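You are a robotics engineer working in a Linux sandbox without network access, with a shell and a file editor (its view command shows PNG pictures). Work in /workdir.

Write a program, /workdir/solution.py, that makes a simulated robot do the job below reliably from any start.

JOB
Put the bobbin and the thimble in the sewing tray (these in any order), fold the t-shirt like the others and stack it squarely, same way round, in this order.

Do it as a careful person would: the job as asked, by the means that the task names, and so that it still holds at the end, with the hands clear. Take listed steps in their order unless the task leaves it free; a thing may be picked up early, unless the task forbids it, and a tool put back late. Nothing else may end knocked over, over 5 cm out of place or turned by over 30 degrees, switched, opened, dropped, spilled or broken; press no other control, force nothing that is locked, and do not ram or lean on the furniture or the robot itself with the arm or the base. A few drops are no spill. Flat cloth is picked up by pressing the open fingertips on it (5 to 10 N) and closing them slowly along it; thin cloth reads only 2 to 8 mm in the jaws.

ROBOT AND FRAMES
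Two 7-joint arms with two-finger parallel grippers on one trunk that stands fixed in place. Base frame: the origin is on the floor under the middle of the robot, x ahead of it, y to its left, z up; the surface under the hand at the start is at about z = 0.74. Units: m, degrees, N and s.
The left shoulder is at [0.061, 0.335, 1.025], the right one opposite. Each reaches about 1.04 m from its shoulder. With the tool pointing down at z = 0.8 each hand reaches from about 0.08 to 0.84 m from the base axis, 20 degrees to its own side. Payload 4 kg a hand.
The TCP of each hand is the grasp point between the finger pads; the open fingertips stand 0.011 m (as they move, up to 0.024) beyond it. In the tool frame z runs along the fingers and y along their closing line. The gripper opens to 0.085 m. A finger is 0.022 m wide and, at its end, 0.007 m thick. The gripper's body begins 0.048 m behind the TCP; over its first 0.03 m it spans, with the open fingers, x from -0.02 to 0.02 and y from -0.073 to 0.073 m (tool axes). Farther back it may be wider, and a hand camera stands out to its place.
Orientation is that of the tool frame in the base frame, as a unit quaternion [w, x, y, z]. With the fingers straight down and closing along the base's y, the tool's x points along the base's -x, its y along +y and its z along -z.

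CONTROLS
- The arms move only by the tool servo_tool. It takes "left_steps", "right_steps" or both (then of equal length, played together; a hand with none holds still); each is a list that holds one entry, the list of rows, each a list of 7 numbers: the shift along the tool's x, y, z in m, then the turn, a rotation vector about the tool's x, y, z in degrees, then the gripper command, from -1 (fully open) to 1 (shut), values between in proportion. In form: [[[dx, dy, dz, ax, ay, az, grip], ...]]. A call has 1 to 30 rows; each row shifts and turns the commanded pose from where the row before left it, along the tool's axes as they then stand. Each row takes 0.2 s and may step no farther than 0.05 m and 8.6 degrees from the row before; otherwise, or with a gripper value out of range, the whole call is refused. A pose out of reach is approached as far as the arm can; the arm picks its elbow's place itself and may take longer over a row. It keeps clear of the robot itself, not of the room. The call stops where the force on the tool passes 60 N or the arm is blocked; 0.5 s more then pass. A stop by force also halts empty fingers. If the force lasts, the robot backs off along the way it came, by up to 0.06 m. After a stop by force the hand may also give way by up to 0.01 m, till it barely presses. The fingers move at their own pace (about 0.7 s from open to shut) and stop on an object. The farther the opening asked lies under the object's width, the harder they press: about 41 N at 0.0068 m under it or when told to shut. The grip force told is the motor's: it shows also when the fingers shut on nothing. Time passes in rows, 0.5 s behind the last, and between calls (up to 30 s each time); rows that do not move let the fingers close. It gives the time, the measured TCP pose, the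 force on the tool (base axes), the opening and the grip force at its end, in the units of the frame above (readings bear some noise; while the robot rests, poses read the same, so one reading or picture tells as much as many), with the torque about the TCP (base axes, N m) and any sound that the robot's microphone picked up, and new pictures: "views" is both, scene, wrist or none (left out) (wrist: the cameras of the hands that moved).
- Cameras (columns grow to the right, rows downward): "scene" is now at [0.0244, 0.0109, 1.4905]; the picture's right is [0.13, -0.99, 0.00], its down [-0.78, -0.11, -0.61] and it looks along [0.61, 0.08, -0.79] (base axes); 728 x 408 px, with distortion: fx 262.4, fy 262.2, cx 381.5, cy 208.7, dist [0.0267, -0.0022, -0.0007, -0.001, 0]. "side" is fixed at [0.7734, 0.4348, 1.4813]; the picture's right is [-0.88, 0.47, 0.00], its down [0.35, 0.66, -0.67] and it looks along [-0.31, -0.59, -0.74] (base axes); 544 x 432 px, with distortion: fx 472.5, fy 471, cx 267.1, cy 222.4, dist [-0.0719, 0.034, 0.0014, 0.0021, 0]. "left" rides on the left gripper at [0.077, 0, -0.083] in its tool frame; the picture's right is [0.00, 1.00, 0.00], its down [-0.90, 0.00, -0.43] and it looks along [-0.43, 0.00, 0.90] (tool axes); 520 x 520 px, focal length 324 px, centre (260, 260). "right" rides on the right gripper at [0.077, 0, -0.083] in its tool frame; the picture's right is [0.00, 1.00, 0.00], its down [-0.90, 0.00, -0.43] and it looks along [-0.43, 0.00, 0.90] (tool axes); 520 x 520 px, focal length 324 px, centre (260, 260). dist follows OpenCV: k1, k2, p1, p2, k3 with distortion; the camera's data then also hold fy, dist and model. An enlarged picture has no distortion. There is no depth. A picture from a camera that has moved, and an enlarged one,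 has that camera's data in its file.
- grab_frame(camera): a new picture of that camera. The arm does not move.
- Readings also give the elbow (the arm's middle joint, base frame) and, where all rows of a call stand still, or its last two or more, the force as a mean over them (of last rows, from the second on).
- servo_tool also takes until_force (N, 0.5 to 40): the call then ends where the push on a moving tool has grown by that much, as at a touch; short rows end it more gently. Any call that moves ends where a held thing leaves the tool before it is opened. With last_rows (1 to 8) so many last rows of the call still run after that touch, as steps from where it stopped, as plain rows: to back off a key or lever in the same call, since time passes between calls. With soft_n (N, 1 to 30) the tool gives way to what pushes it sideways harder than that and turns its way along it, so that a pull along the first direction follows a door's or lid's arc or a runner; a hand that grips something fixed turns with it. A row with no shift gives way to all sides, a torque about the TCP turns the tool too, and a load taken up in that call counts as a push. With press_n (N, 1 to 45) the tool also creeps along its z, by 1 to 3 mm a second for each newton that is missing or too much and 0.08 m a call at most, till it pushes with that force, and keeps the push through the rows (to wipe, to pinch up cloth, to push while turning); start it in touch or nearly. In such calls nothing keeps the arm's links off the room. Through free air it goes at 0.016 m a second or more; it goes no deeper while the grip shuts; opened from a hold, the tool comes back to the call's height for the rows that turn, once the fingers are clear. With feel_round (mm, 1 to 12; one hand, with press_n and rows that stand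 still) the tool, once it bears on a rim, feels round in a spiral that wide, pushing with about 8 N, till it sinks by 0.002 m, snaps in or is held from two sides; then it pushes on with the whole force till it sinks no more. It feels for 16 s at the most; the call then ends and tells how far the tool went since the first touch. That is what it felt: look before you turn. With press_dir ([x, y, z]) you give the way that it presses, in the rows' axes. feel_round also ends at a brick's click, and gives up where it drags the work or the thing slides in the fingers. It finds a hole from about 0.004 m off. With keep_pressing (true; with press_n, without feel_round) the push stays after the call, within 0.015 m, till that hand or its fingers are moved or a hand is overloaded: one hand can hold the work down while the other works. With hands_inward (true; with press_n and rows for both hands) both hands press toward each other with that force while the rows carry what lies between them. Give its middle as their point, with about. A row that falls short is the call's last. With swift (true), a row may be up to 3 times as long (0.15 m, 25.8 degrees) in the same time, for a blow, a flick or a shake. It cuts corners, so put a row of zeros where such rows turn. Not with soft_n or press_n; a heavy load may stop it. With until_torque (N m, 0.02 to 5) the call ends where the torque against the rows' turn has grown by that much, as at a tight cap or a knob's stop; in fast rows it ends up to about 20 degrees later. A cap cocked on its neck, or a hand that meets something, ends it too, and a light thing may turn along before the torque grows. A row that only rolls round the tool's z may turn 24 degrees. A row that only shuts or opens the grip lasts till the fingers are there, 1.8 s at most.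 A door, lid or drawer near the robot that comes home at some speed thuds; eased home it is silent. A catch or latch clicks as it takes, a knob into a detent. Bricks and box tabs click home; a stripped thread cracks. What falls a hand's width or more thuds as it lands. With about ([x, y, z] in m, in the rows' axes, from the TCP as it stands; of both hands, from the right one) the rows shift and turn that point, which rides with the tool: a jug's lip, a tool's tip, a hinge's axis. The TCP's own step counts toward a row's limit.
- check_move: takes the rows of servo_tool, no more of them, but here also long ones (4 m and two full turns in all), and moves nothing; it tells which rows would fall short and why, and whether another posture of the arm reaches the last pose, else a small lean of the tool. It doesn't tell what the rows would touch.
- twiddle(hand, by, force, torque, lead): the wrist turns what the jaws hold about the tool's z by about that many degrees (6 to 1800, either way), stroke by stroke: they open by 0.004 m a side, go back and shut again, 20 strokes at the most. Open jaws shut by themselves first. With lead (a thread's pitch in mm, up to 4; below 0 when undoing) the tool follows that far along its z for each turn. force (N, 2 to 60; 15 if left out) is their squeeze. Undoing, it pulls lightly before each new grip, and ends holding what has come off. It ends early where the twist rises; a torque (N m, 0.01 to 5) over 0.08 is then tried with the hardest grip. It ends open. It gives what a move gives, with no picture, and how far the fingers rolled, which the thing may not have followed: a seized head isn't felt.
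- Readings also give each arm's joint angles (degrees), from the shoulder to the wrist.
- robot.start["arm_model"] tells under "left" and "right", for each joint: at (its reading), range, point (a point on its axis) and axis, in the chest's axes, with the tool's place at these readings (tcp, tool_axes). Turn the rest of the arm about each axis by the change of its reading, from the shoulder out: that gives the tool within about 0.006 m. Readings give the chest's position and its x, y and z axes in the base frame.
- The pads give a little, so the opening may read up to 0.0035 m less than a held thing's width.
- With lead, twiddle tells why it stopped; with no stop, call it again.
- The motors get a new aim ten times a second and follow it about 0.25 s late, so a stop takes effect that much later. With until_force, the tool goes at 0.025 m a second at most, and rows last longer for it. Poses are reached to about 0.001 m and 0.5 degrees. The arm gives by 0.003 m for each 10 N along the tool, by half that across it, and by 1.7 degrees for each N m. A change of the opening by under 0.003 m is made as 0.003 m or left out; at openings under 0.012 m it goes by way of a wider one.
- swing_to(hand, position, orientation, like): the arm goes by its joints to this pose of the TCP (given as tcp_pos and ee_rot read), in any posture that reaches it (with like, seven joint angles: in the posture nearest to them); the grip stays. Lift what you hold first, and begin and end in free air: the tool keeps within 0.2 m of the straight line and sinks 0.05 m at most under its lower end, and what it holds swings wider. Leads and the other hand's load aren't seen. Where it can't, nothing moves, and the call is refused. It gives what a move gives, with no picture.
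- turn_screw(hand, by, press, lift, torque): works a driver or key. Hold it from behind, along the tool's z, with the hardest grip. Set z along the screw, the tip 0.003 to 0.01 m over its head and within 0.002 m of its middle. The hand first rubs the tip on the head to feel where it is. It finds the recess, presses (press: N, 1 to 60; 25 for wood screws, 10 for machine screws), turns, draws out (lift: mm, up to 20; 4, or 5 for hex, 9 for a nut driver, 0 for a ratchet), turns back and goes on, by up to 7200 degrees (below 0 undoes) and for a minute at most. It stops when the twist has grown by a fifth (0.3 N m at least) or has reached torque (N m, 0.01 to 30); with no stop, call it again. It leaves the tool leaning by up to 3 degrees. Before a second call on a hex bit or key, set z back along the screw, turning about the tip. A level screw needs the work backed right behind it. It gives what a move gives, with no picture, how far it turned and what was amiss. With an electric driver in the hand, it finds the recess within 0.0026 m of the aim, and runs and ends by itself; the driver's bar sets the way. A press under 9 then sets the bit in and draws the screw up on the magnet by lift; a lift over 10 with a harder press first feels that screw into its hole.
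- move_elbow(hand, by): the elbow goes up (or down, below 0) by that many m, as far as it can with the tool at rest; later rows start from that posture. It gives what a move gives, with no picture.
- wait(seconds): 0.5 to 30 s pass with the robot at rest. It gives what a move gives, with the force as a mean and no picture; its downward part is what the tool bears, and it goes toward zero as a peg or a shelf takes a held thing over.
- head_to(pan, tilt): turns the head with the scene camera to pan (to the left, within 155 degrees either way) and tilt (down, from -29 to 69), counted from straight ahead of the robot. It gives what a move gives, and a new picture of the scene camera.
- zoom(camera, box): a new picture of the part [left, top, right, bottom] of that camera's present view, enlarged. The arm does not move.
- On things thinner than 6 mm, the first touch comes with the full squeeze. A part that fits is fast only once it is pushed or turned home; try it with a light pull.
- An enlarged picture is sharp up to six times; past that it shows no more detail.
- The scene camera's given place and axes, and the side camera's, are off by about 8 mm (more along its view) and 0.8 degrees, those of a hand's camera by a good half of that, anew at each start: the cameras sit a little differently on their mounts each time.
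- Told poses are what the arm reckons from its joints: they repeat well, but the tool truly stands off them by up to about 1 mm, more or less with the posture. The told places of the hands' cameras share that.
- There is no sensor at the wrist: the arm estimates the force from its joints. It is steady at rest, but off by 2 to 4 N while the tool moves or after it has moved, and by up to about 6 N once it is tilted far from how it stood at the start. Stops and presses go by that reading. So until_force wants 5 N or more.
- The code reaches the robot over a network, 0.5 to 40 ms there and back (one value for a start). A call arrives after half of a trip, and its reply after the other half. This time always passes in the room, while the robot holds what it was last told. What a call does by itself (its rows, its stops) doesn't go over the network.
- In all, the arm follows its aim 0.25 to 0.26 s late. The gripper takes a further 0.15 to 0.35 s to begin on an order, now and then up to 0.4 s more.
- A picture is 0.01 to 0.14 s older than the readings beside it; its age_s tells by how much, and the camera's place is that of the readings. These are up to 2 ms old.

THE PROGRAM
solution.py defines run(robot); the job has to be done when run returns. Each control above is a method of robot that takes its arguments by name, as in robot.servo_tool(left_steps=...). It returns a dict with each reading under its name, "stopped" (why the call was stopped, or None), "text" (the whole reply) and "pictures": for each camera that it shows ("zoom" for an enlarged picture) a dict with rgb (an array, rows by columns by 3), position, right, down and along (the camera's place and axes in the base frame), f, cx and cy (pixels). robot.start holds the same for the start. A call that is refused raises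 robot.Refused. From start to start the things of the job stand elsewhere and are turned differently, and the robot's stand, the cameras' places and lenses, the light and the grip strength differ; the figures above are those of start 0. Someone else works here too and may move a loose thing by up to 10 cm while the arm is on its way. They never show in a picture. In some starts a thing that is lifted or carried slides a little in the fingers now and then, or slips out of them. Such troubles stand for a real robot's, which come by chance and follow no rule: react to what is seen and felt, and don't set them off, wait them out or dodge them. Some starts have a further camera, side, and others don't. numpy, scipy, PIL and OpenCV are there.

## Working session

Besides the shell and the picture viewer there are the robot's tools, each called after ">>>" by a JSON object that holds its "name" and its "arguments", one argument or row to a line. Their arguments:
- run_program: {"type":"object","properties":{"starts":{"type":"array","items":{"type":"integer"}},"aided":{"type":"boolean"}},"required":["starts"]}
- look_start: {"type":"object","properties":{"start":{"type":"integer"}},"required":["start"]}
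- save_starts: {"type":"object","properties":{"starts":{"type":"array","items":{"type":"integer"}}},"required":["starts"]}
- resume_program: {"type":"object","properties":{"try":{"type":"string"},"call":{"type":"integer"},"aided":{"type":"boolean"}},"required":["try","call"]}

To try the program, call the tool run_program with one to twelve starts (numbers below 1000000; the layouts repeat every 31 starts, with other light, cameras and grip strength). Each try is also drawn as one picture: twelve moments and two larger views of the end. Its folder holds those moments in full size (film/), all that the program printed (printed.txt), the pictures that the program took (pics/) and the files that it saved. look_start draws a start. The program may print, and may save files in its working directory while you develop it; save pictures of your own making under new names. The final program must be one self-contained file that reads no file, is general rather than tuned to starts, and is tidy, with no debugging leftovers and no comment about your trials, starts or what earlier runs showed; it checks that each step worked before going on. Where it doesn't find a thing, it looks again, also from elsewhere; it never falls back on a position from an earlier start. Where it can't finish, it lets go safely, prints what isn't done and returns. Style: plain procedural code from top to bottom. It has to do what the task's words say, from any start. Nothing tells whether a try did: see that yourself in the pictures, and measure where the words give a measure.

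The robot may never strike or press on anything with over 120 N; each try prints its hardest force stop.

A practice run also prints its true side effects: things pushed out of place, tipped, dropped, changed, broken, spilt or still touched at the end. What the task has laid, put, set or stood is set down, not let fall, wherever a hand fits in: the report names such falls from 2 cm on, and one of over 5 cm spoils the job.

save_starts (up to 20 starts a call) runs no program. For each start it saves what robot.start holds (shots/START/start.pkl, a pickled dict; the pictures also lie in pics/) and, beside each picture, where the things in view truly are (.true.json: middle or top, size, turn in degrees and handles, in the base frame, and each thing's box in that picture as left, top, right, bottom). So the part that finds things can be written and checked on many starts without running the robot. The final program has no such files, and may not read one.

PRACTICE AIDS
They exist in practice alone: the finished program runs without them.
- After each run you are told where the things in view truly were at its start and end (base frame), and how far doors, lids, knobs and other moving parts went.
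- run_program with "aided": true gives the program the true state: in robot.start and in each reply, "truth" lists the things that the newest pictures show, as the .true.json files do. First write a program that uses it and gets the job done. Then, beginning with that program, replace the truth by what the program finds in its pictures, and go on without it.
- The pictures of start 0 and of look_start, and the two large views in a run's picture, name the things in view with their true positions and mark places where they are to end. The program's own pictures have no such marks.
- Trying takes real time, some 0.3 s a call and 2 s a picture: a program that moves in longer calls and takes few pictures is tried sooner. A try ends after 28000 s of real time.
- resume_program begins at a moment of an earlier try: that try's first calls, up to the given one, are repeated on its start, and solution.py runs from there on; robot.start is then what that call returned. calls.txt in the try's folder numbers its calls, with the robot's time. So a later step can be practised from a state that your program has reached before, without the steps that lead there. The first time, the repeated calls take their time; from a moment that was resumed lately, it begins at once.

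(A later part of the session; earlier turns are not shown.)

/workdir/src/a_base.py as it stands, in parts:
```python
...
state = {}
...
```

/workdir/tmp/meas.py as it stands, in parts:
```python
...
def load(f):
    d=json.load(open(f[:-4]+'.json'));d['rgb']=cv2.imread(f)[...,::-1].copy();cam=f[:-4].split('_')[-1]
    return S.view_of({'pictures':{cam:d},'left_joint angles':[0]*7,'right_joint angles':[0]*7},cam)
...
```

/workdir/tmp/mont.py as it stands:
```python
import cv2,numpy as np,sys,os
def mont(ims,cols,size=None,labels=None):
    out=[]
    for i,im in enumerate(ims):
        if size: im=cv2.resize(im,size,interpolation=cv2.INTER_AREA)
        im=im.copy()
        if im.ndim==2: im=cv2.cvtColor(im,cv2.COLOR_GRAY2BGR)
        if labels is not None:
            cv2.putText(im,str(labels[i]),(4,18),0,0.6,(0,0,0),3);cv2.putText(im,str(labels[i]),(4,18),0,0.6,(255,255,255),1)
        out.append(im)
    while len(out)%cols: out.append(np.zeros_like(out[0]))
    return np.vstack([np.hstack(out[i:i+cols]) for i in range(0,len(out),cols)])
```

```bash
cd /workdir; cat src/e_shirt.py; cat src/f_run.py; cat dev/hooks.py | head -120
```

```text
# ---------------------------------------------------------------- seeing the shirt

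# The flat shirt's outline in shirt coordinates: across from its middle line, and up from its hem.
HALF_SHIRT = np.array([(0.117, 0), (0.121, 0.1), (0.128, 0.188), (0.165, 0.18), (0.206, 0.238), (0.12, 0.295), (0.046, 0.326), (0.018, 0.315)])
SHIRT = np.vstack([HALF_SHIRT, HALF_SHIRT[::-1] * [-1, 1]])
HEM_CORNER, SLEEVE_TIP = HALF_SHIRT[0], HALF_SHIRT[4]
SHIRT_MIDDLE = np.array([0, 0.16])

# A "lie" tells how the shirt lies: where the middle of its hem is, and the direction of its collar.


def placed(points, origin, angle):
    """Shirt coordinates on the table."""
    points = np.asarray(points, float)
    return origin + points[..., :1] * heading(angle - 90) + points[..., 1:2] * heading(angle)


def unplaced(points, origin, angle):
    return (points - origin) @ np.array([heading(angle - 90), heading(angle)]).T


def along_edges(polygon, gap=0.003):
    ends = np.roll(polygon, -1, 0)
    return np.vstack([between(a, b, max(int(norm(b - a) / gap), 1)) for a, b in zip(polygon, ends)])


def shirt_outline(views, near, level):
    """The outline of the largest piece of cloth near that place, anticlockwise in steps of 1 mm, or None."""
    grid = grid_round(near, 0.33, 0.001)
    cloth = agreed(views, "cloth", at_height(grid, level)) > 0.5 if views else np.zeros(grid.shape[:2], bool)
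    cloth &= on_table(grid, 0.05) > 0
    hidden = np.ones_like(cloth)
    for view in views:
        gaps = [box_gap(behind(view, grid, level, height), state["pile"]) for height in (0.005, PILE_HEIGHT)]
        hidden &= (np.minimum(*gaps) < 0.006) | np.isnan(sample(view, "cloth", at_height(grid, level)))
    cloth = cv2.morphologyEx((cloth & ~hidden).astype(np.uint8), cv2.MORPH_OPEN, np.ones((5, 5)))
    outlines = [o for o in cv2.findContours(cloth, cv2.RETR_EXTERNAL, cv2.CHAIN_APPROX_NONE)[0] if cv2.contourArea(o) > 5000]
    if not outlines:
        return None
    columns, rows = max(outlines, key=cv2.contourArea)[:, 0].T
    points = ndimage.gaussian_filter1d(grid[rows, columns], 1.2, axis=0, mode="wrap")
    if cv2.contourArea(points.astype(np.float32), oriented=True) < 0:
        points = points[::-1]
    run = np.r_[0, np.cumsum(norm(np.diff(points, axis=0)))]
    return np.stack([np.interp(np.arange(0, run[-1], 0.001), run, values) for values in points.T], -1)


def find_heap(views):
    """Where the unfolded shirt lies, or else where to look for it."""
    outline = shirt_outline(views, state["middle"], 0.003)
    return state["middle"] if outline is None else outline.mean(0)


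def see_shirt(robot, near, angle, distance, level):
    """Looks at the shirt from both sides of that direction, and from elsewhere if need be. Gives outline and views."""
    for wider in (0.0, 0.1, 0.2):
        views = []
        for side in (-1, 1):
            way = side * heading(angle + 450 * wider)
            views += look(robot, near + (0.03 + wider) * way, distance, angle, -12 * way)
        outline = shirt_outline(views, near, level)
        if outline is not None:
            return outline, views
    raise GiveUp("the shirt is not to be seen")


def fit_shape(shape, outline, lie=None):
    """Lays the shape's points on the outline, from the given lie or else from all round. Gives the lie and how far
    each point is from the outline."""
    tree, fits = cKDTree(outline), []
    starts = [lie] if lie else [(outline.mean(0) - placed(shape.mean(0), 0, a), a) for a in np.arange(0.0, 360.0, 30.0)]
    for origin, angle in starts:
        for _ in range(40):
            points = placed(shape, origin, angle)
            misses, nearest = tree.query(points)
            weights = 1 / (1 + (misses / (2 * np.median(misses) + 0.001)) ** 2)
            a, b = np.average(points, 0, weights), np.average(outline[nearest], 0, weights)
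            p, q = points - a, outline[nearest] - b
            change = np.degrees(np.arctan2(weights @ (p[:, 0] * q[:, 1] - p[:, 1] * q[:, 0]), weights @ (p * q).sum(1)))
            origin, angle = placed(origin - a, b, change + 90), angle + change
        fits.append((misses.mean() + cKDTree(points).query(outline[::3])[0].mean(), (origin, wrap(angle)), misses))
    return min(fits, key=lambda fit: fit[0])[1:]


def corners_of(outline, span=18):
    """The outline's outward corners, sharpest first: how far it turns there, its tip and its two edges' directions."""
    back, ahead = np.roll(outline, span, 0) - outline, np.roll(outline, -span, 0) - outline
    turns = wrap(bearing(ahead) - bearing(-back))
    peaks = np.nonzero((turns == ndimage.maximum_filter1d(turns, 2 * span, mode="wrap")) & (turns > 35))[0]
    corners = []
    for i in peaks[np.argsort(-turns[peaks])]:
        edges = [bearing(outline[(i + way * (span + 4)) % len(outline)] - outline[(i + way * 4) % len(outline)]) for way in (-1, 1)]
        corners.append((turns[i], outline[i], edges))
    return corners


# A "bite" is a place to pinch an edge: the middle between the open fingers, the direction out of the cloth, and the
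# opening. The outer finger comes down just beside the cloth.

def bite_at(outline, point, outward, width, deeper=0.0):
    local = unplaced(outline, point, outward)
    near = (abs(local[:, 0]) < 0.005) & (abs(local[:, 1]) < 0.035)
    edge = local[near, 1][np.argsort(abs(local[near, 1]))[:10]].mean() if near.any() else 0.0
    return point + (edge + 0.003 - deeper - width / 2) * heading(outward), outward, width


def corner_bites(outline, corner, width, inset, deeper=0.0):
    """The bites on the two edges of a corner."""
    _, tip, edges = corner
    return [bite_at(outline, tip + inset * heading(edge), edge + way, width, deeper) for edge, way in zip(edges, (90, -90))]


def crowding(bite):
    """A cost for a bite whose outer finger comes down close to the tray or the pile."""
    place, outward, width = bite
    finger = place + (width / 2 + 0.012) * heading(outward) + np.outer([-0.012, 0.012], heading(outward + 90))
    return 1500 * max(0.015 - min(box_gap(finger, state[name]).min() for name in ("tray", "pile")), 0)


def seen_closer(views, outline, corner):
    """The outline and the corner as the camera nearest to that corner shows them."""
    view = min(views, key=lambda view: norm(view["position"][:2] - corner[1]))
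    own = shirt_outline([view], outline.mean(0), 0.003)
    same = [other for other in corners_of(own) if norm(other[1] - corner[1]) < 0.012] if own is not None else []
    return (own, same[0]) if same else (outline, corner)


# ---------------------------------------------------------------- holding cloth

HOLDING = 0.00135            # the least opening of fingers that have cloth between them

# For each hand, and the shirt's near side (-1) or far side (1): how far from the middle line the hand folds it, and
# how far the hand goes toward the collar meanwhile to keep the side taut.
CREASES = {("left", -1): (0.1, 0.0), ("right", -1): (0.069, 0.0), ("left", 1): (0.095, 0.009), ("right", 1): (0.07, -0.009)}


def pinch(robot, hand, where, bite, force=7):
    """Presses the open fingers on the cloth and shuts them; after a miss, again a little farther in."""
    _, outward, width = bite
    for attempt in range(3):
        if attempt:
            width, where = width + 0.005, where - np.r_[T("redeep", 0.005) * heading(outward), 0, 0, 0, 0]
            hold_still(robot, {hand: width})
            glide(robot, {hand: [raised(here(hand), 0.015), raised(where, 0.015), where]}, 0.02)
        hold_still(robot, {hand: width}, 2, press_n=force + 2 * attempt)
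        shot(robot, hand)  #D
        hold_still(robot, {hand: 0}, press_n=force + 2 * attempt)
        shot(robot, hand)  #D
        glide(robot, {hand: [raised(here(hand), 0.006)]})
        trace("pinch", hand, here(hand), opening(hand), state["now"][hand + "_grip_force"])  #D
        if opening(hand) >= HOLDING:
            return True
    return False


def taking_keys(bite, first, away, height):
    """The four keys by which one of two hands comes to its bite: the first hand pinches at key 1, the second at
    key 3, and each keeps off in the direction away meanwhile."""
    place, outward, _ = bite
    yaw, aside = outward + 90, place + 0.05 * away
    if first:
        return [key(place, 0.11, yaw, LOOSE), key(place, height, yaw, PINCH),
                key(place, height + 0.006, yaw, LOOSE), key(place, height + 0.006, yaw, LOOSE)]
    return [key(aside, 0.14, yaw, FREE), key(aside, 0.12, yaw, FREE), key(place, 0.06, yaw, LOOSE), key(place, height, yaw, PINCH)]


def take_cloth(robot, route, bites, burrowing=()):
    """Sets out on a route that begins with the taking keys, and pinches. A burrowing hand comes in low from beside
    its bite, under what overhangs it. Gives the route's spots, or None after a miss."""
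    spots = set_out(robot, route)
    hold_still(robot, {hand: bites[hand][route[3][hand]][2] for hand in spots})
    for hand, (first, last) in zip(spots, ((1, 2), (2, 4))):
        where = spots[hand][last - 1]
        lean = norm(where[4:])
        where[:3] += np.r_[0.007 * where[4:] / max(lean, 15), 0.011 * np.sin(np.radians(lean))]
        bite = bites[hand][route[3][hand]]
        where[4:6] -= T("tilt", 4) * (hand in burrowing) * heading(bite[1])
        beside = np.r_[0.014 * (hand in burrowing) * heading(bite[1]), 0, 0, 0, 0]
        coming = np.array([raised(beside, 0.03), raised(beside, T("bh", 0.008)), raised(0 * beside, T("bh", 0.008))])
        legs = {h: np.insert(way, -1, way[-1] + coming * (h == hand), 0) for h, way in stretch_of(spots, first, last).items()}
        if glide(robot, legs) or here(hand)[2] > where[2] + 0.02 or not pinch(robot, hand, where, bite):
            let_go(robot, spots)
            return None
    return spots


def carry(robot, goals, step=0.03):
    """Moves hands that hold cloth; tells whether all still do at the end."""
    stopped = glide(robot, goals, step)
    trace("carry", stopped, [opening(hand) for hand in goals])  #D
    return not stopped and all(opening(hand) > HOLDING / 2 for hand in goals)


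def let_go(robot, hands, onward=None, width=0.02):
    """Opens the fingers a little and leaves by the given spots, or else straight up."""
    hold_still(robot, {hand: width for hand in hands})
    glide(robot, onward or {hand: [raised(here(hand), max(TABLE_Z + 0.1 - here(hand)[2], 0.02))] for hand in hands}, 0.025)
    hold_still(robot, {hand: 0.06 for hand in hands})


def leaving_keys(last, comb=None, rise=0.01):
    """Back along the fingers or else low along the level vector comb, to lay the pinched edge down; then up."""
    back = drawn_back(last, 0.025) if comb is None else raised(last, rise) + np.r_[comb, np.zeros(7)]
    return [back, np.r_[back[:2], back[2] + 0.11, back[3:6], FREE]]


def folding_keys(hand, start, lie, side, yaw, lean, twist=0):
    """The keys that carry the sleeve (left hand) or the hem's corner (right hand) from its place in the flat shirt
    over onto the back, and leave it there. The hand may twist on the way, as the edge that it holds does."""
    heights = {"left": (0.06, 0.072, 0.048, 0.028), "right": (0.03, 0.04, 0.03, 0.016)}[hand]
    crease, stretch = T("creases", CREASES)[hand, side]
    across, up = unplaced(start, *lie)
    end, outward = placed((2 * side * crease - across, up + stretch), *lie), side * heading(lie[1] - 90)
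    keys = [key(start + (end - start) * share, height, yaw + twist * share, give, part * lean * outward) for height, (share, part, give) in
            zip(heights, ((0.25, 0.15, STEADY), (0.5, 0.45, STEADY), (0.8, 0.85, STEADY), (1, 1, FIRM)))]
    return keys + leaving_keys(keys[-1], -0.025 * outward if (hand, side) == ("right", 1) else None, 0.0)


# ---------------------------------------------------------------- laying the shirt out

GRIPS = np.array([(-0.194, 0.239), (-0.106, 0.011)])      # where a sleeve and the hem below it are held
OVERSHOOT = np.array([(0.024, 0), (0.01, 0)])             # how much farther off than these the shirt comes to lie
HANG = 0.395                 # height of the hands from which the shirt just reaches the table


def free_room(points, overhang=0.0):
    """How far the points lie inside the free part of the table."""
    return np.minimum.reduce([on_table(points, overhang), on_table(points, None) - 0.04, clutter_gap(points),
                              box_gap(points, state["tray"]), box_gap(points, state["pile"])])


def choose_lies():
    """Lies that have room for the shirt within good reach, the best first. The near sleeve needs no table under it."""
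    angle = state["table"][0]
    centres = grid_round(state["middle"], 0.45, 0.007).reshape(-1, 2)
    centres = centres[(on_table(centres) > 0.09) & (free_room(centres) > 0.09)]
    rim, fits = np.maximum(along_edges(SHIRT, 0.015), [-0.125, 0]) - SHIRT_MIDDLE, []
    rim = np.vstack([rim, 0.6 * rim[::4]])
    for a in angle + np.arange(45.0, 136.0, 5.0):
        points = placed(rim, centres[:, None], a)
        room = free_room(points, np.maximum(-rim[:, 0] - 0.085, 0)).min(1)
        dragged = free_room(points[:, rim[:, 0] > 0] + 0.25 * rim[rim[:, 0] > 0, :1] * heading(a - 80)).min(1)
        start = placed(GRIPS - SHIRT_MIDDLE, centres[:, None], a) + (HANG + 0.04) * heading(a - 80)
        swept = np.minimum(on_table(start, None) - 0.04, clutter_gap(start) - 0.05).min(1)
        far = [norm(placed(point - SHIRT_MIDDLE, centres, a) - shoulder(hand)) for hand, point in zip(HANDS, (SLEEVE_TIP, HEM_CORNER))]
        hem = norm(placed((0.06, 0) - SHIRT_MIDDLE, centres, a) - shoulder("left"))
        near = norm(placed(GRIPS - SHIRT_MIDDLE, centres[:, None], a)).min(1)
        cost = 100 * np.maximum(0.012 - room, 0) + 20 * np.maximum(0.03 - room, 0) + 400 * np.maximum(-room, 0)
        cost -= 60 * np.minimum(swept, 0) + 60 * np.minimum(dragged, 0)
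        cost += sum((np.maximum(reach - 0.68, 0) / 0.12) ** 2 for reach in far + [hem])
        cost += 60 * np.maximum(0.035 - free_room(placed(HEM_CORNER + (0.015, 0.01) - SHIRT_MIDDLE, centres, a)), 0)
        cost += (np.maximum(T("near", 0.32) - near, 0) / 0.05) ** 2 + ((a - angle - 90) / 30) ** 2
        best = cost.argmin()
        fits.append((cost[best], centres[best] - SHIRT_MIDDLE[1] * heading(a), a))
    return [fit[1:] for fit in sorted(fits, key=lambda fit: fit[0])[:5]]


def plan_laying(bites, lie):
    """A way that takes the shirt by a sleeve and the hem below it, lets it hang out, lays it down toward the robot
    and folds the side that it holds onto the back."""
    places = np.array([bites[hand][0][0] for hand in HANDS])
    line, middle = bearing(places[0] - places[1]), places.mean(0)
    ends = placed(GRIPS - OVERSHOOT, *lie)
    halfway = heading(line + wrap(bearing(ends[0] - ends[1]) - line) / 2)
    far = heading(lie[1] - 80)
    lower = ends @ far - (ends @ far).min()
    drag, options = T("drag", 0.04), {}
    for i, (hand, side, outward, hanging_twist, folding_twist) in enumerate((("left", 1, 33, 57, 45), ("right", -1, 90, 0, 0))):
        keys = taking_keys(bites[hand][0], i == 0, side * heading(line), 0.004)
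        yaw, top, turned = keys[0][3], HANG - lower[i], wrap(lie[1] + outward - bites[hand][0][1]) + hanging_twist
        keys += [key(middle + side * 0.47 * norm(ends[0] - ends[1]) * halfway - 0.04 * far, 0.19, yaw + turned / 2, LOOSE),
                 key(middle + ends[i] - ends.mean(0), top + 0.03, yaw + turned, FREE),
                 key(ends[i] + (top + drag) * far, top + 0.02, yaw + turned, FREE),
                 key(ends[i] + (top + drag * 0.6) * far, top, yaw + turned, FREE)]
        for height in (0.2, 0.11, 0.035):
            hanging = max(height - lower[i], 0)
            ahead = hanging * (1 if height > 0.05 else 0.5) + drag * 0.6 * height / HANG
            keys.append(key(ends[i] + ahead * far, 0.01 + hanging, yaw + turned, LOOSE if height > 0.05 else STEADY))
        options[hand] = [(0, keys + folding_keys(hand, placed(GRIPS[i], *lie), lie, -1, yaw + turned, 45, folding_twist))]
    return plan(options)


def lay_out(robot, route, bites):
    spots = take_cloth(robot, route, bites, ["left"])
    if spots is None:
        return
    if carry(robot, stretch_of(spots, 4, 7), 0.04):
        note(robot.wait(seconds=3.5))
        if carry(robot, stretch_of(spots, 7, 11), 0.026) and carry(robot, stretch_of(spots, 11, 15), 0.02):
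            return let_go(robot, HANDS, stretch_of(spots, 15))
    glide(robot, stretch_of(spots, 10, 11), 0.03)
    let_go(robot, HANDS)


def spread_shirt(robot):
    """Gets the shirt to lie flat on its front with its near side folded in. Gives its lie and outline."""
    lies = choose_lies()
    near, rim = state["heap"], along_edges(SHIRT)
    rim = rim[rim[:, 0] > -0.055]
    for _ in range(4):
        outline, views = see_shirt(robot, near, state["table"][0] + 90, 0.3, 0.003)
        corners = corners_of(outline)
        pairs = [(a, b) for a, b in itertools.permutations(corners[:5], 2)
                 if (a[1] - b[1]) @ heading(state["table"][0] + 90) > 0 and norm(a[1] - b[1]) > 0.12]
        if not pairs:
            raise GiveUp("the shirt shows no corners to take it by")
        pair = max(pairs, key=lambda pair: pair[0][0] + pair[1][0] - 300 * (pair[0][1] + pair[1][1]) @ heading(state["table"][0]))
        trace_top("heap", views, outline, [c[1] for c in pair], [c[0] for c in corners])  #D
        bites = {hand: corner_bites(*seen_closer(views, outline, corner), *sizes)[:1]
                 for hand, corner, sizes in zip(HANDS, pair, ((0.023, 0.011, 0.001), (0.028, 0.013, 0.0)))}
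        for lie in lies:
            route = plan_laying(bites, lie)
            trace_route("lay", route)  #D
            if route[0] < UNSAFE:
                break
        lay_out(robot, route, bites)
        outline, views = see_shirt(robot, placed(SHIRT_MIDDLE + (0.05, 0), *lie), lie[1], 0.4, 0.004)
        lie, misses = fit_shape(rim, outline, lie)
        trace_top("side-1", views, outline, placed(rim, *lie), (lie, misses.mean(), misses.max(), widths_of(outline, lie, np.arange(0.02, 0.3, 0.045)).T))  #D
        if T("stop", 0) == 2: raise GiveUp("stop")  #D
        if misses.mean() < 0.012:
            return lie, outline
        near = outline.mean(0)
    raise GiveUp("the shirt would not lie flat")


# ---------------------------------------------------------------- the job

def stand_clear(robot):
    """Sets down what a hand still holds, and takes both hands to their rests."""
    for hand in HANDS:
        if state["grip"][hand] > 0.9:
            if opening(hand) > HOLDING:
                touch_down(robot, hand, raised(here(hand), TABLE_Z + 0.01 - here(hand)[2]), 0.01, 6)
            let_go(robot, [hand], width=opening(hand) + 0.02)
    if "rest" in state:
        travel(robot, {})


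def run(robot):
    begin(robot)
    trace_begin(robot)  #D
    to_do = ["put the bobbin and the thimble in the tray", "fold the t-shirt", "stack it squarely"]
    try:
        views = survey(robot)
        if T("stop", 0) == 1: return  #D
        state["heap"] = find_heap(views)
        if not T("noparts", 0):  #D
         put_parts_in_tray(robot, views)
        to_do.pop(0)
        lie, outline = spread_shirt(robot)
        lie, outline = fold_sides(robot, lie, outline)
        if T("stop", 0) == 3: raise GiveUp("stop")  #D
        lie, length, outline = fold_hem(robot, lie, outline)
        to_do.pop(0)
        follow_pile(robot)
        stack(robot, lie, length, outline)
        smooth(robot)
        trace_end(robot)  #D
        check_stack(robot)
    except (GiveUp, robot.Refused) as reason:
        print("Stopped, as %s. Not done: %s." % (reason, "; ".join(to_do)))
        trace("GIVEUP", reason)  #D
    except Exception: trace(traceback.format_exc()); print("EXC")  #D
    try:
        stand_clear(robot)
    except (GiveUp, robot.Refused) as reason:
        print("The hands are not back at rest, as %s." % reason)
import time,os,sys,traceback,pickle
DRY=os.environ.get('DRY')
LOG=sys.stdout if DRY else open('log.txt','w')
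np.set_printoptions(precision=3,suppress=True,linewidth=220)
TUNE={}
def T(n,d): return TUNE.get(n,d)
def fmt(a):
    if isinstance(a,(float,np.floating)): return '%.4g'%a
    if isinstance(a,(list,tuple)): return '('+' '.join(fmt(x) for x in a)+')'
    return str(a).replace('\n','') if isinstance(a,np.ndarray) else str(a)
def trace(*a): print('%.0f'%state['now']['time'],*[fmt(x) for x in a],file=LOG,flush=True)
def thing(n,r=None):
    for t in (r or state['now']).get('truth',[]):
        if t['name']==n: return t
def trace_begin(robot):
    state['robot']=robot;state['t0']=time.time();state['n']=0;f=robot.start['pictures']['scene']['f']
    TUNE.update(variant(VAR.get(f,int(round(f*10))),f in VAR));trace('TUNE',TUNE)
def topview(v,c,r=0.26,res=0.001,h=0.006,marks=(),angle=0):
    g=grid_round((0,0),r,res)[::-1,::-1];g=c+g[...,:1]*heading(angle)+g[...,1:]*heading(angle+90)
    im=np.zeros(g.shape[:2]+(3,),np.uint8)
    for w in v[::-1]:
        p=project(w,at_height(g,h)).astype(np.float32);ok=np.isfinite(sample(w,'bright',at_height(g,h)))
        im[ok]=cv2.remap(w['rgb'][...,::-1].copy(),p[...,0],p[...,1],cv2.INTER_LINEAR)[ok]
    for pts,col in marks:
        pts=np.atleast_2d(pts)
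        for q in pts:
            x,y=(q-c)@heading(angle),(q-c)@heading(angle+90);cv2.circle(im,(int(round((r-y)/res)),int(round((r-x)/res))),0 if len(pts)>30 else 3,col,-1)
    return im
def dev_relief(views,c,r,res,angle=0,top=0.11):
    g=grid_round((0,0),r,res)[::-1,::-1];g=c+g[...,:1]*heading(angle)+g[...,1:]*heading(angle+90);L=np.arange(-0.002,top,0.002);S=[]
    for v in views:
        b=np.log(v['rgb'].astype(np.float32).sum(2)+20);v['fine']=np.where(np.isfinite(v['bright']),cv2.GaussianBlur(b,(0,0),0.8)-cv2.GaussianBlur(b,(0,0),4),np.nan).astype(np.float32)
    B=lambda x:cv2.GaussianBlur(x,(0,0),0.005/res)
    for l in L:
        p=[np.nan_to_num(sample(v,'fine',at_height(g,l))) for v in views]
        S.append(cv2.GaussianBlur(np.mean([B(a*b)/np.sqrt(B(a*a)*B(b*b)+1e-10) for a,b in itertools.combinations(p,2)],0),(0,0),1.5))
    return ndimage.median_filter(L[np.argmax(S,0)],5)
def heat(H,size): return cv2.resize(cv2.applyColorMap((np.clip(H/0.05,0,1)*255).astype(np.uint8),cv2.COLORMAP_TURBO),(size,size),interpolation=cv2.INTER_NEAREST)
def trace_survey(views):
    trace('mount',[np.r_[m[:3]*1000,np.degrees(m[3:])].round(1) for m in state['mount'].values()],'table',state['table'],[-o for n,o in state['walls']],'tray',state['tray'],'pile',state['pile'],'rest',[r[0] for r in state['rest'].values()])
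    if DRY: return
    pickle.dump(({k:v for k,v in state.items() if k not in('robot','clutter','now')},[{k:v[k] for k in('camera','position')} for v in views]),open('state.pkl','wb'))
    g,h=state['heights'];a=topview(views[::-1][2:]+views[-2:],state['middle'],0.8,0.003,0);cv2.imwrite('map.jpg',np.hstack([a,heat(h[::-1,::-1]/6,len(a))]))
def trace_top(tag,views,outline,marks,*more):
    t=thing('baby t-shirt');trace(tag,*more,'top',t and t['top_z'])
    if DRY: return
    c=(outline.max(0)+outline.min(0))/2;r=0.14 if tag in('heap','bundle') else 0.24;state['n']+=1
    a=topview(views,c,r,r/240,marks=[(outline[::2],(255,0,0)),(np.array(marks),(0,0,255))])
    cv2.imwrite('%s_%d.jpg'%(tag,state['n']),a);cv2.imwrite('%sH_%d.jpg'%(tag,state['n']),heat(H:=dev_relief(views,c,r,0.0015,top=0.07),len(a)))
    m=np.zeros(H.shape,np.uint8);cv2.fillPoly(m,[np.int32((r-(outline-c))[:,::-1]/0.0015)],1);trace('   relief',np.percentile(H[cv2.erode(m,np.ones((15,15)))>0],[5,50,90,99])*1000)
def trace_route(tag,route,bites=None):
    trace('route',tag,route[0],route[3],'real %.0f'%(time.time()-state['t0']),bites and [bites[h][route[3][h]][1] for h in bites])
    if route[0]>=UNSAFE or DRY and route[0]>15:
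        hs=list(route[1]);c=np.array([route[1][h] for h in hs]);n=legs_of(c,0.05,12);w=cut(c,n);f=safety({h:w[i][None] for i,h in enumerate(hs)},{**{h:state['rest'][h][1] for h in HANDS},**route[2]})[0][0]
        nm=[h[0]+'.'+x for h in hs for x in['reach']+['J%d'%j for j in range(1,8)]+['trunk','table','back','side'][:2+len(state['walls'])]+['clutter']];nm+=['arms']*99;leg=np.repeat(np.arange(1,len(n)+1),n)
        trace('worst',sorted({nm[j]:'%s %.1f@%d'%(nm[j],f[:,j].min(),leg[f[:,j].argmin()]) for j in np.argsort(-f.min(0)) if f[:,j].min()<0.2}.values()))
    for h,k in route[1].items(): trace('   ',h,' '.join('(%.0f,%.0f,%.0f)'%tuple(x[3:]) for x in k))
def trace_side(tag,lie):
    if DRY: return
    robot=state['robot'];c=(here('left')[:3]+here('right')[:3])/2-[0,0,0.17]
    for cam in('side','scene'):
        if cam not in robot.start['pictures']: continue
        v=view_of(robot.start,cam);u=project(v,c);h=0.24*v['lens'][0,0]/norm(c-v['position']);H,W=v['rgb'].shape[:2];h=min(h,H/2-1);u=np.clip(u,[h,h],[W-h,H-h])
        cv2.imwrite('%s_%s.jpg'%(tag,cam),robot.zoom(camera=cam,box=[int(u[0]-h),int(u[1]-h),int(u[0]+h),int(u[1]+h)])['pictures']['zoom']['rgb'][...,::-1])
def trace_end(robot,tag='end'):
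    c,a,size=state['pile'];vs=[]
    for d in(a+90,a-90): vs+=look(robot,c,0.33,None,10*heading(d),'right')
    t=thing('baby t-shirt');trace('END',t and {k:t[k] for k in t if k in('top_z',)},'real %.0f'%(time.time()-state['t0']))
    if DRY: return
    box=along_edges(np.array([c+i*size[0]/2*heading(a)+j*size[1]/2*heading(a+90) for i,j in((1,1),(-1,1),(-1,-1),(1,-1))]),0.002)
    im=topview(vs[::-1],c,0.14,0.28/480,0.06,[(box,(255,0,0))],a);cv2.imwrite(tag+'.jpg',im);cv2.imwrite(tag+'H.jpg',heat(dev_relief(vs,c,0.14,0.0012,a)-0.04,len(im)))
JL=None if DRY else open('joints.txt','w')
def trace_note(r):
    if DRY: return
    print('%.1f'%r['time'],*[fmt(np.array(r[h+k],float).round(d)) for h in HANDS for k,d in(('_joint angles',0),('_tcp_pos',3),('_wrist_force',0),('_opening',4))],(r.get('stopped') or '')[:90],file=JL,flush=True)
    if r.get('stopped') and 'as much as was asked' not in r['stopped']: trace('STOP',r['stopped'][:110],*[np.array(r[h+'_joint angles']).round() for h in HANDS],*[np.array(r[h+'_wrist_force']).round() for h in HANDS])

def snap(robot,c,half=0.15):
    if DRY: return
    state['k']=state.get('k',0)+1
    for cam in('side','scene'):
        if cam not in robot.start['pictures']: continue
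        v=view_of(robot.start,cam);u=project(v,c);h=half*v['lens'][0,0]/((c-v['position'])@v['axes'][:,2]);H,W=v['rgb'].shape[:2];h=min(h,H/2-1);u=np.clip(u,[h,h],[W-h,H-h])
        cv2.imwrite('m%s%02d.jpg'%(cam,state['k']),cv2.resize(robot.zoom(camera=cam,box=[int(u[0]-h),int(u[1]-h),int(u[0]+h),int(u[1]+h)])['pictures']['zoom']['rgb'][...,::-1],(400,400),interpolation=cv2.INTER_AREA))
def filmed(robot,goals,step,at):
    if not T('film',0): return carry(robot,goals,step)
    first=0
    for k in at:
        ok=carry(robot,stretch_of(goals,first,k+1),step);first=k+1
        c=np.mean([here(h)[:3] for h in goals],0);c[2]=max(c[2]-0.06,0.78);snap(robot,c)
        if not ok: return ok
    return ok

def shot(robot,hand):
    if DRY or hand not in T('shots',()): return
    state['s']=state.get('s',0)+1
    cv2.imwrite('p%02d.jpg'%state['s'],robot.grab_frame(camera=hand)['pictures'][hand]['rgb'][220:480,130:390,::-1])


def on_level(view, pixels, height):
    """Where the sight lines through the pixels meet the level that far above the table."""
    position, axes = placement(view)
    lines = sight_lines(view, pixels) @ axes.T
    return (position + lines * ((TABLE_Z + height - position[2]) / np.minimum(lines[:, 2], -1e-3))[:, None])[:, :2]



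def corners_now(tag,lie=None):
    if DRY or not T('tr',0): return
    robot=state['robot'];t=thing('baby t-shirt',robot.grab_frame(camera='scene'))
    if not t: return trace('corn',tag,None)
    c=np.array(t['own_corners'][:2]);c[:,2]-=TABLE_Z
    if lie is None: h=here('right');c[:,:2]=unplaced(c[:,:2],h[:2],state['pile'][1]+180);c[:,2]-=h[2]-TABLE_Z
    else: c[:,:2]=unplaced(c[:,:2],*lie)
    trace('corn',tag,(c*1000).round().astype(int).tolist())
```

```bash
cd /workdir; ls runs/079_start847 runs/079_start847/film; tail -32 runs/079_start847/log.txt | cut -c1-250; tail -32 runs/079_start811/log.txt | cut -c1-250
```

```text
runs/079_start847:
bundleH_5.jpg
bundle_5.jpg
calls.txt
end.jpg
endH.jpg
film
film.png
heapH_1.jpg
heap_1.jpg
joints.txt
log.txt
map.jpg
pics
printed.txt
side-1H_2.jpg
side-1_2.jpg
side1H_3.jpg
side1_3.jpg
solution.py
state.pkl
stripH_4.jpg
strip_4.jpg
tucked.jpg
tuckedH.jpg

runs/079_start847/film:
00_0s.png
01_31s.png
02_48s.png
03_89s.png
04_116s.png
05_167s.png
06_199s.png
07_252s.png
08_340s.png
09_417s.png
10_469s.png
11_565s.png
340     left (137,16,-25) (136,22,-21) (138,13,-24) (141,11,-25) (139,8,-24) (139,-1,-25) (139,-13,-33) (138,-15,-36) (139,-15,-38) (142,-15,-41)
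340     right (-223,-1,-1) (-222,-1,-1) (-222,-2,1) (-222,-6,5) (-222,-1,4) (-221,-8,2) (-221,-20,-7) (-222,-16,-9) (-221,-13,-12) (-221,-9,-17)
340 corn strip ((39 4 11) (-32 4 11))
366 pinch left [  0.405  -0.481   0.75  136.177  21.981 -21.462] 0.0029 35
375 pinch right [   0.482   -0.536    0.746 -221.811   -6.22     5.567] 0.0029 7.9
379 carry None (0.0029 0.0024)
401 bundle ([ 0.539 -0.39 ] 46.92) 0.165 0.174 top 0.775
401    relief [18. 28. 32. 68.]
412 pile [ 0.646 -0.604] 32 [0.164 0.157 0.164 0.157] [7.74  1.438 2.072 2.008] [-0.016 -0.003]
412 pile moved [ 0.    -0.001] 0
412 route stack 7.187 {'right': 0} real 1127 None
412     right (-226,33,54) (-223,36,40) (-223,36,40) (-224,17,24) (-222,1,3) (-189,-0,1) (-122,-3,-2) (-56,9,5) (-56,6,3) (-56,8,5) (-56,15,9) (-56,15,9) (-56,14,6) (-57,19,6)
412 corn bundle ((40 145 25) (-57 162 4))
428 scooped 0.0048 [   0.562   -0.371    0.762 -223.121   35.989   39.605]
436 carry None (0.0044)
437 corn hang ((44 16 -167) (-59 12 -150))
440 carry None (0.0044)
444 corn laid ((-48 90 42) (67 77 45))
444 pat 0 {'right': 0}
486 END {'top_z': 0.831} real 1518
495 beyond -1 0.004
495 beyond 1 0.012
495 route tuck 1.02 {'right': 0} real 1530 None
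495     right (-57,6,-10) (-57,6,-10) (-57,3,-6) (-57,3,-5) (-58,2,-3) (-58,5,-3)
514 corn tucked ((-49 89 42) (84 72 46))
529 END {'top_z': 0.831} real 1624
538 beyond -1 0.005
538 beyond 1 0.014
538 route tuck 1.131 {'right': 0} real 1634 None
538     right (-57,5,-11) (-57,7,-11) (-57,3,-6) (-57,3,-5) (-58,2,-3) (-58,5,-3)
555 pile [ 0.653 -0.604] 300 [0.166 0.17  0.166 0.17 ] [ 9.987  4.222  4.96  10.059] [-0.002  0.006]
555 check ([0.005 0.006] -92 [0.17  0.166] [0.164 0.158])
413 goal 4.724 ([ 0.498 -0.156] 117.8) 0
413 route slide 0 {'left': 0} real 1075 None
413     left (62,0,0) (62,0,0) (81,0,0) (99,0,0) (118,0,0) (118,0,0)
437 slid ([ 0.001  0.    -0.001 -0.471  0.098 -0.06 ])
454 bundle ([ 0.494 -0.159] 115.7) 0.1688 0.1698 top 0.772
454    relief [16. 24. 30. 32.]
454 route stack 4.723 {'right': 0} real 1158 None
454     right (-154,-19,40) (-154,-24,50) (-154,-24,50) (-154,-12,25) (-154,-0,0) (-141,-0,-0) (-113,-0,-0) (-86,-0,-0) (-86,4,0) (-86,14,0) (-86,23,1) (-86,17,-0) (-86,16,-0) (-87,27,2)
454 corn bundle ((51 170 2) (-43 170 2))
465 scooped 0.005 [   0.485   -0.131    0.762 -154.337  -23.82    49.575]
471 carry None (0.004)
472 corn hang ((56 19 -156) (-59 1 -164))
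475 carry None (0.004)
480 corn laid ((-84 72 24) (81 61 6))
480 pat 0 {'right': 0}
519 END {'top_z': 0.824} real 1474
527 beyond -1 0.0185
527 route tuck 0 {'right': 0} real 1485 None
527     right (-88,0,0) (-88,0,0) (-88,0,0) (-88,0,0) (-88,0,0) (-88,0,0)
538 beyond 1 0.0235
538 route tuck 2.247 {'right': 0} real 1517 None
538     right (-88,0,-19) (-88,1,-20) (-88,0,-9) (-88,0,-9) (-88,0,-3) (-88,0,-4)
546 corn tucked ((-89 76 30) (82 61 4))
557 END {'top_z': 0.824} real 1576
565 beyond -1 0.0205
565 route tuck 0 {'right': 0} real 1588 None
565     right (-88,0,0) (-88,0,0) (-88,0,0) (-88,0,0) (-88,0,0) (-88,0,0)
576 beyond 1 0.0185
576 route tuck 1.919 {'right': 0} real 1606 None
576     right (-88,0,-18) (-88,1,-18) (-88,0,-9) (-88,0,-9) (-88,0,-3) (-88,0,-5)
584 pile [ 0.605 -0.375] 11 [0.183 0.173 0.183 0.173] [12.563  3.838  5.176  7.146] [-0.003  0.002]
584 check ([-0.     0.006] 9 [0.183 0.173] [0.164 0.159])
```

```bash
cd /workdir; python3 tmp/g.py 079 847,811,842,816,813,815 'side-1_*,side1_*,strip_*,bundle_*,bundleH_*,endH' 250 6; ls runs/079_start847/pics | tail -30; cat tmp/g.py
```

```text
172_right.json
172_right.png
175_right.json
175_right.png
178_right.json
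178_right.png
179_scene.json
179_scene.png
190_scene.json
190_scene.png
195_scene.json
195_scene.png
220_right.json
220_right.png
223_right.json
223_right.png
226_right.json
226_right.png
230_right.json
230_right.png
236_scene.json
236_scene.png
240_right.json
240_right.png
243_right.json
243_right.png
246_right.json
246_right.png
249_right.json
249_right.png
import sys; sys.path.insert(0,'/workdir/tmp')
from mont import *
import glob,re
# g.py run starts patterns size cols
sz=int(sys.argv[4]);ims=[];lab=[];pats=sys.argv[3].split(',')
runs=sorted(glob.glob(f'/workdir/runs/{sys.argv[1]}_*'),key=lambda r:int(r.split('start')[-1]))
if sys.argv[2]!='all': runs=[f'/workdir/runs/{sys.argv[1]}_start{s}' for s in sys.argv[2].split(',')]
for r in runs:
  for p in pats:
    for q in p.split('|'):
      fs=sorted(glob.glob(f'{r}/{q.rstrip("^")}.jpg'),key=lambda f:int(([0]+re.findall(r'(\d+)\.jpg',f))[-1]))
      if fs: break
    ims.append(cv2.resize(cv2.imread(fs[0 if q[-1]=='^' else -1]),(sz,sz),interpolation=cv2.INTER_AREA) if fs else np.zeros((sz,sz,3),np.uint8));lab.append(r.split('start')[-1] if p==pats[0] else '')
cv2.imwrite('/workdir/tmp/a.png',mont(ims,int(sys.argv[5]) if len(sys.argv)>5 else len(pats),None,lab))
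```

View /workdir/tmp/a.png

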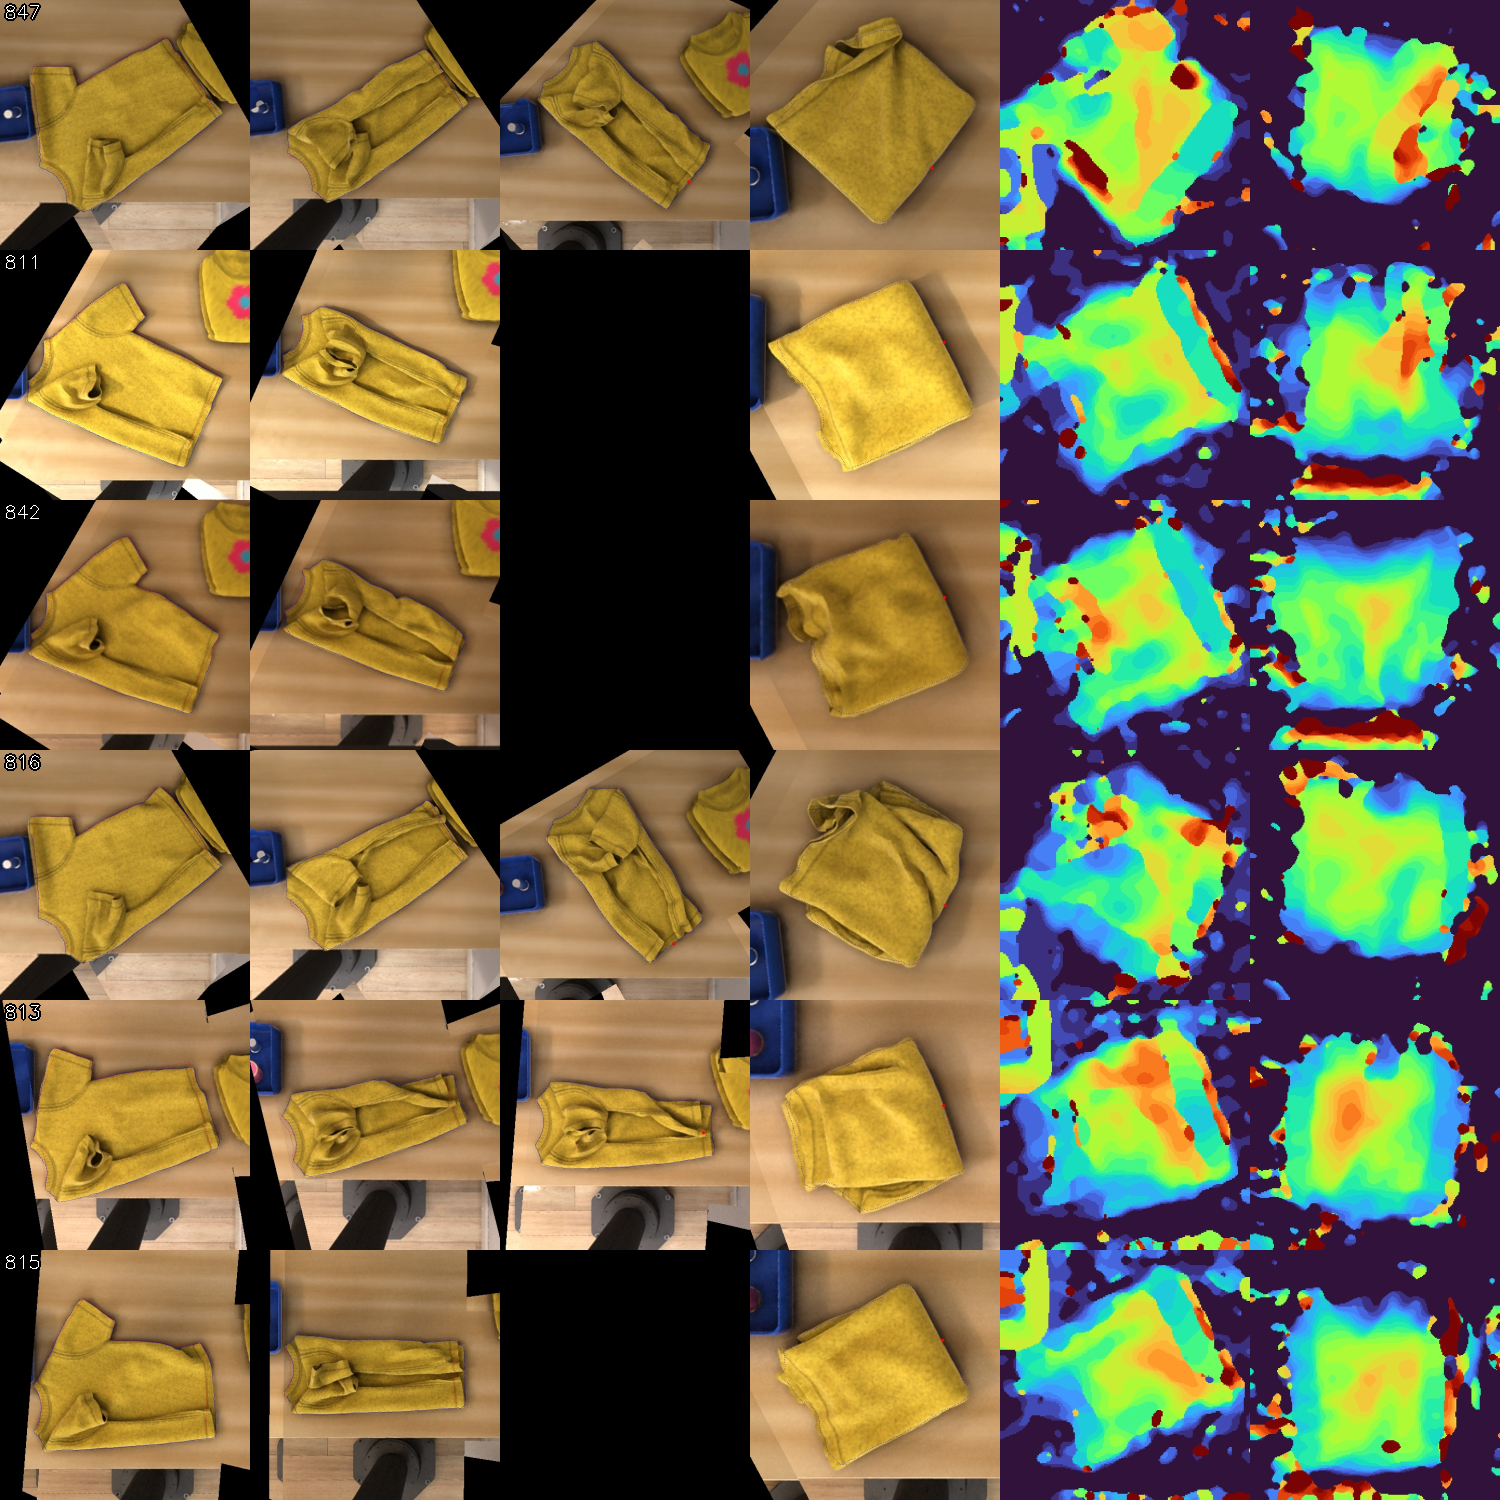

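```bash
cd /workdir; ls runs/079_start811/pics | grep -E 'scene.*png'; ls runs/079_start847/pics | grep -E 'scene.*png'; cat > tmp/crop.py <<'E'
import sys,json,glob,cv2,numpy as np
sys.path.insert(0,'/workdir/tmp')
from mont import *
import pickle
run=sys.argv[1];ims=[];lab=[]
for s in sys.argv[2].split(','):
    d=f'/workdir/runs/{run}_start{s}'
    st=pickle.load(open(d+'/state.pkl','rb'))[0]
    c=np.r_[st['pile'][0],0.82]
    fs=sorted(glob.glob(d+'/pics/*_scene.png'))
    for f in fs[-int(sys.argv[3]):]:
        j=json.load(open(f[:-4]+'.json'));im=cv2.imread(f)
        p=c-np.array(j['position']);z=p@j['along'];u=j['cx']+j['f']*(p@j['right'])/z;v=j['cy']+j['f']*(p@j['down'])/z
        h=int(0.2*j['f']/z);im=cv2.copyMakeBorder(im,200,200,200,200,0);u=int(u)+200;v=int(v)+200
        ims.append(cv2.resize(im[v-h:v+h,u-h:u+h],(350,350),interpolation=cv2.INTER_CUBIC));lab.append(s+' '+f[-13:-10])
cv2.imwrite('/workdir/tmp/a.png',mont(ims,int(sys.argv[3]),None,lab))
E
python3 tmp/crop.py 079 811,847 3
```

```text
000_scene.png
017_scene.png
132_scene.png
179_scene.png
188_scene.png
193_scene.png
237_scene.png
000_scene.png
018_scene.png
149_scene.png
179_scene.png
190_scene.png
195_scene.png
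236_scene.png
```

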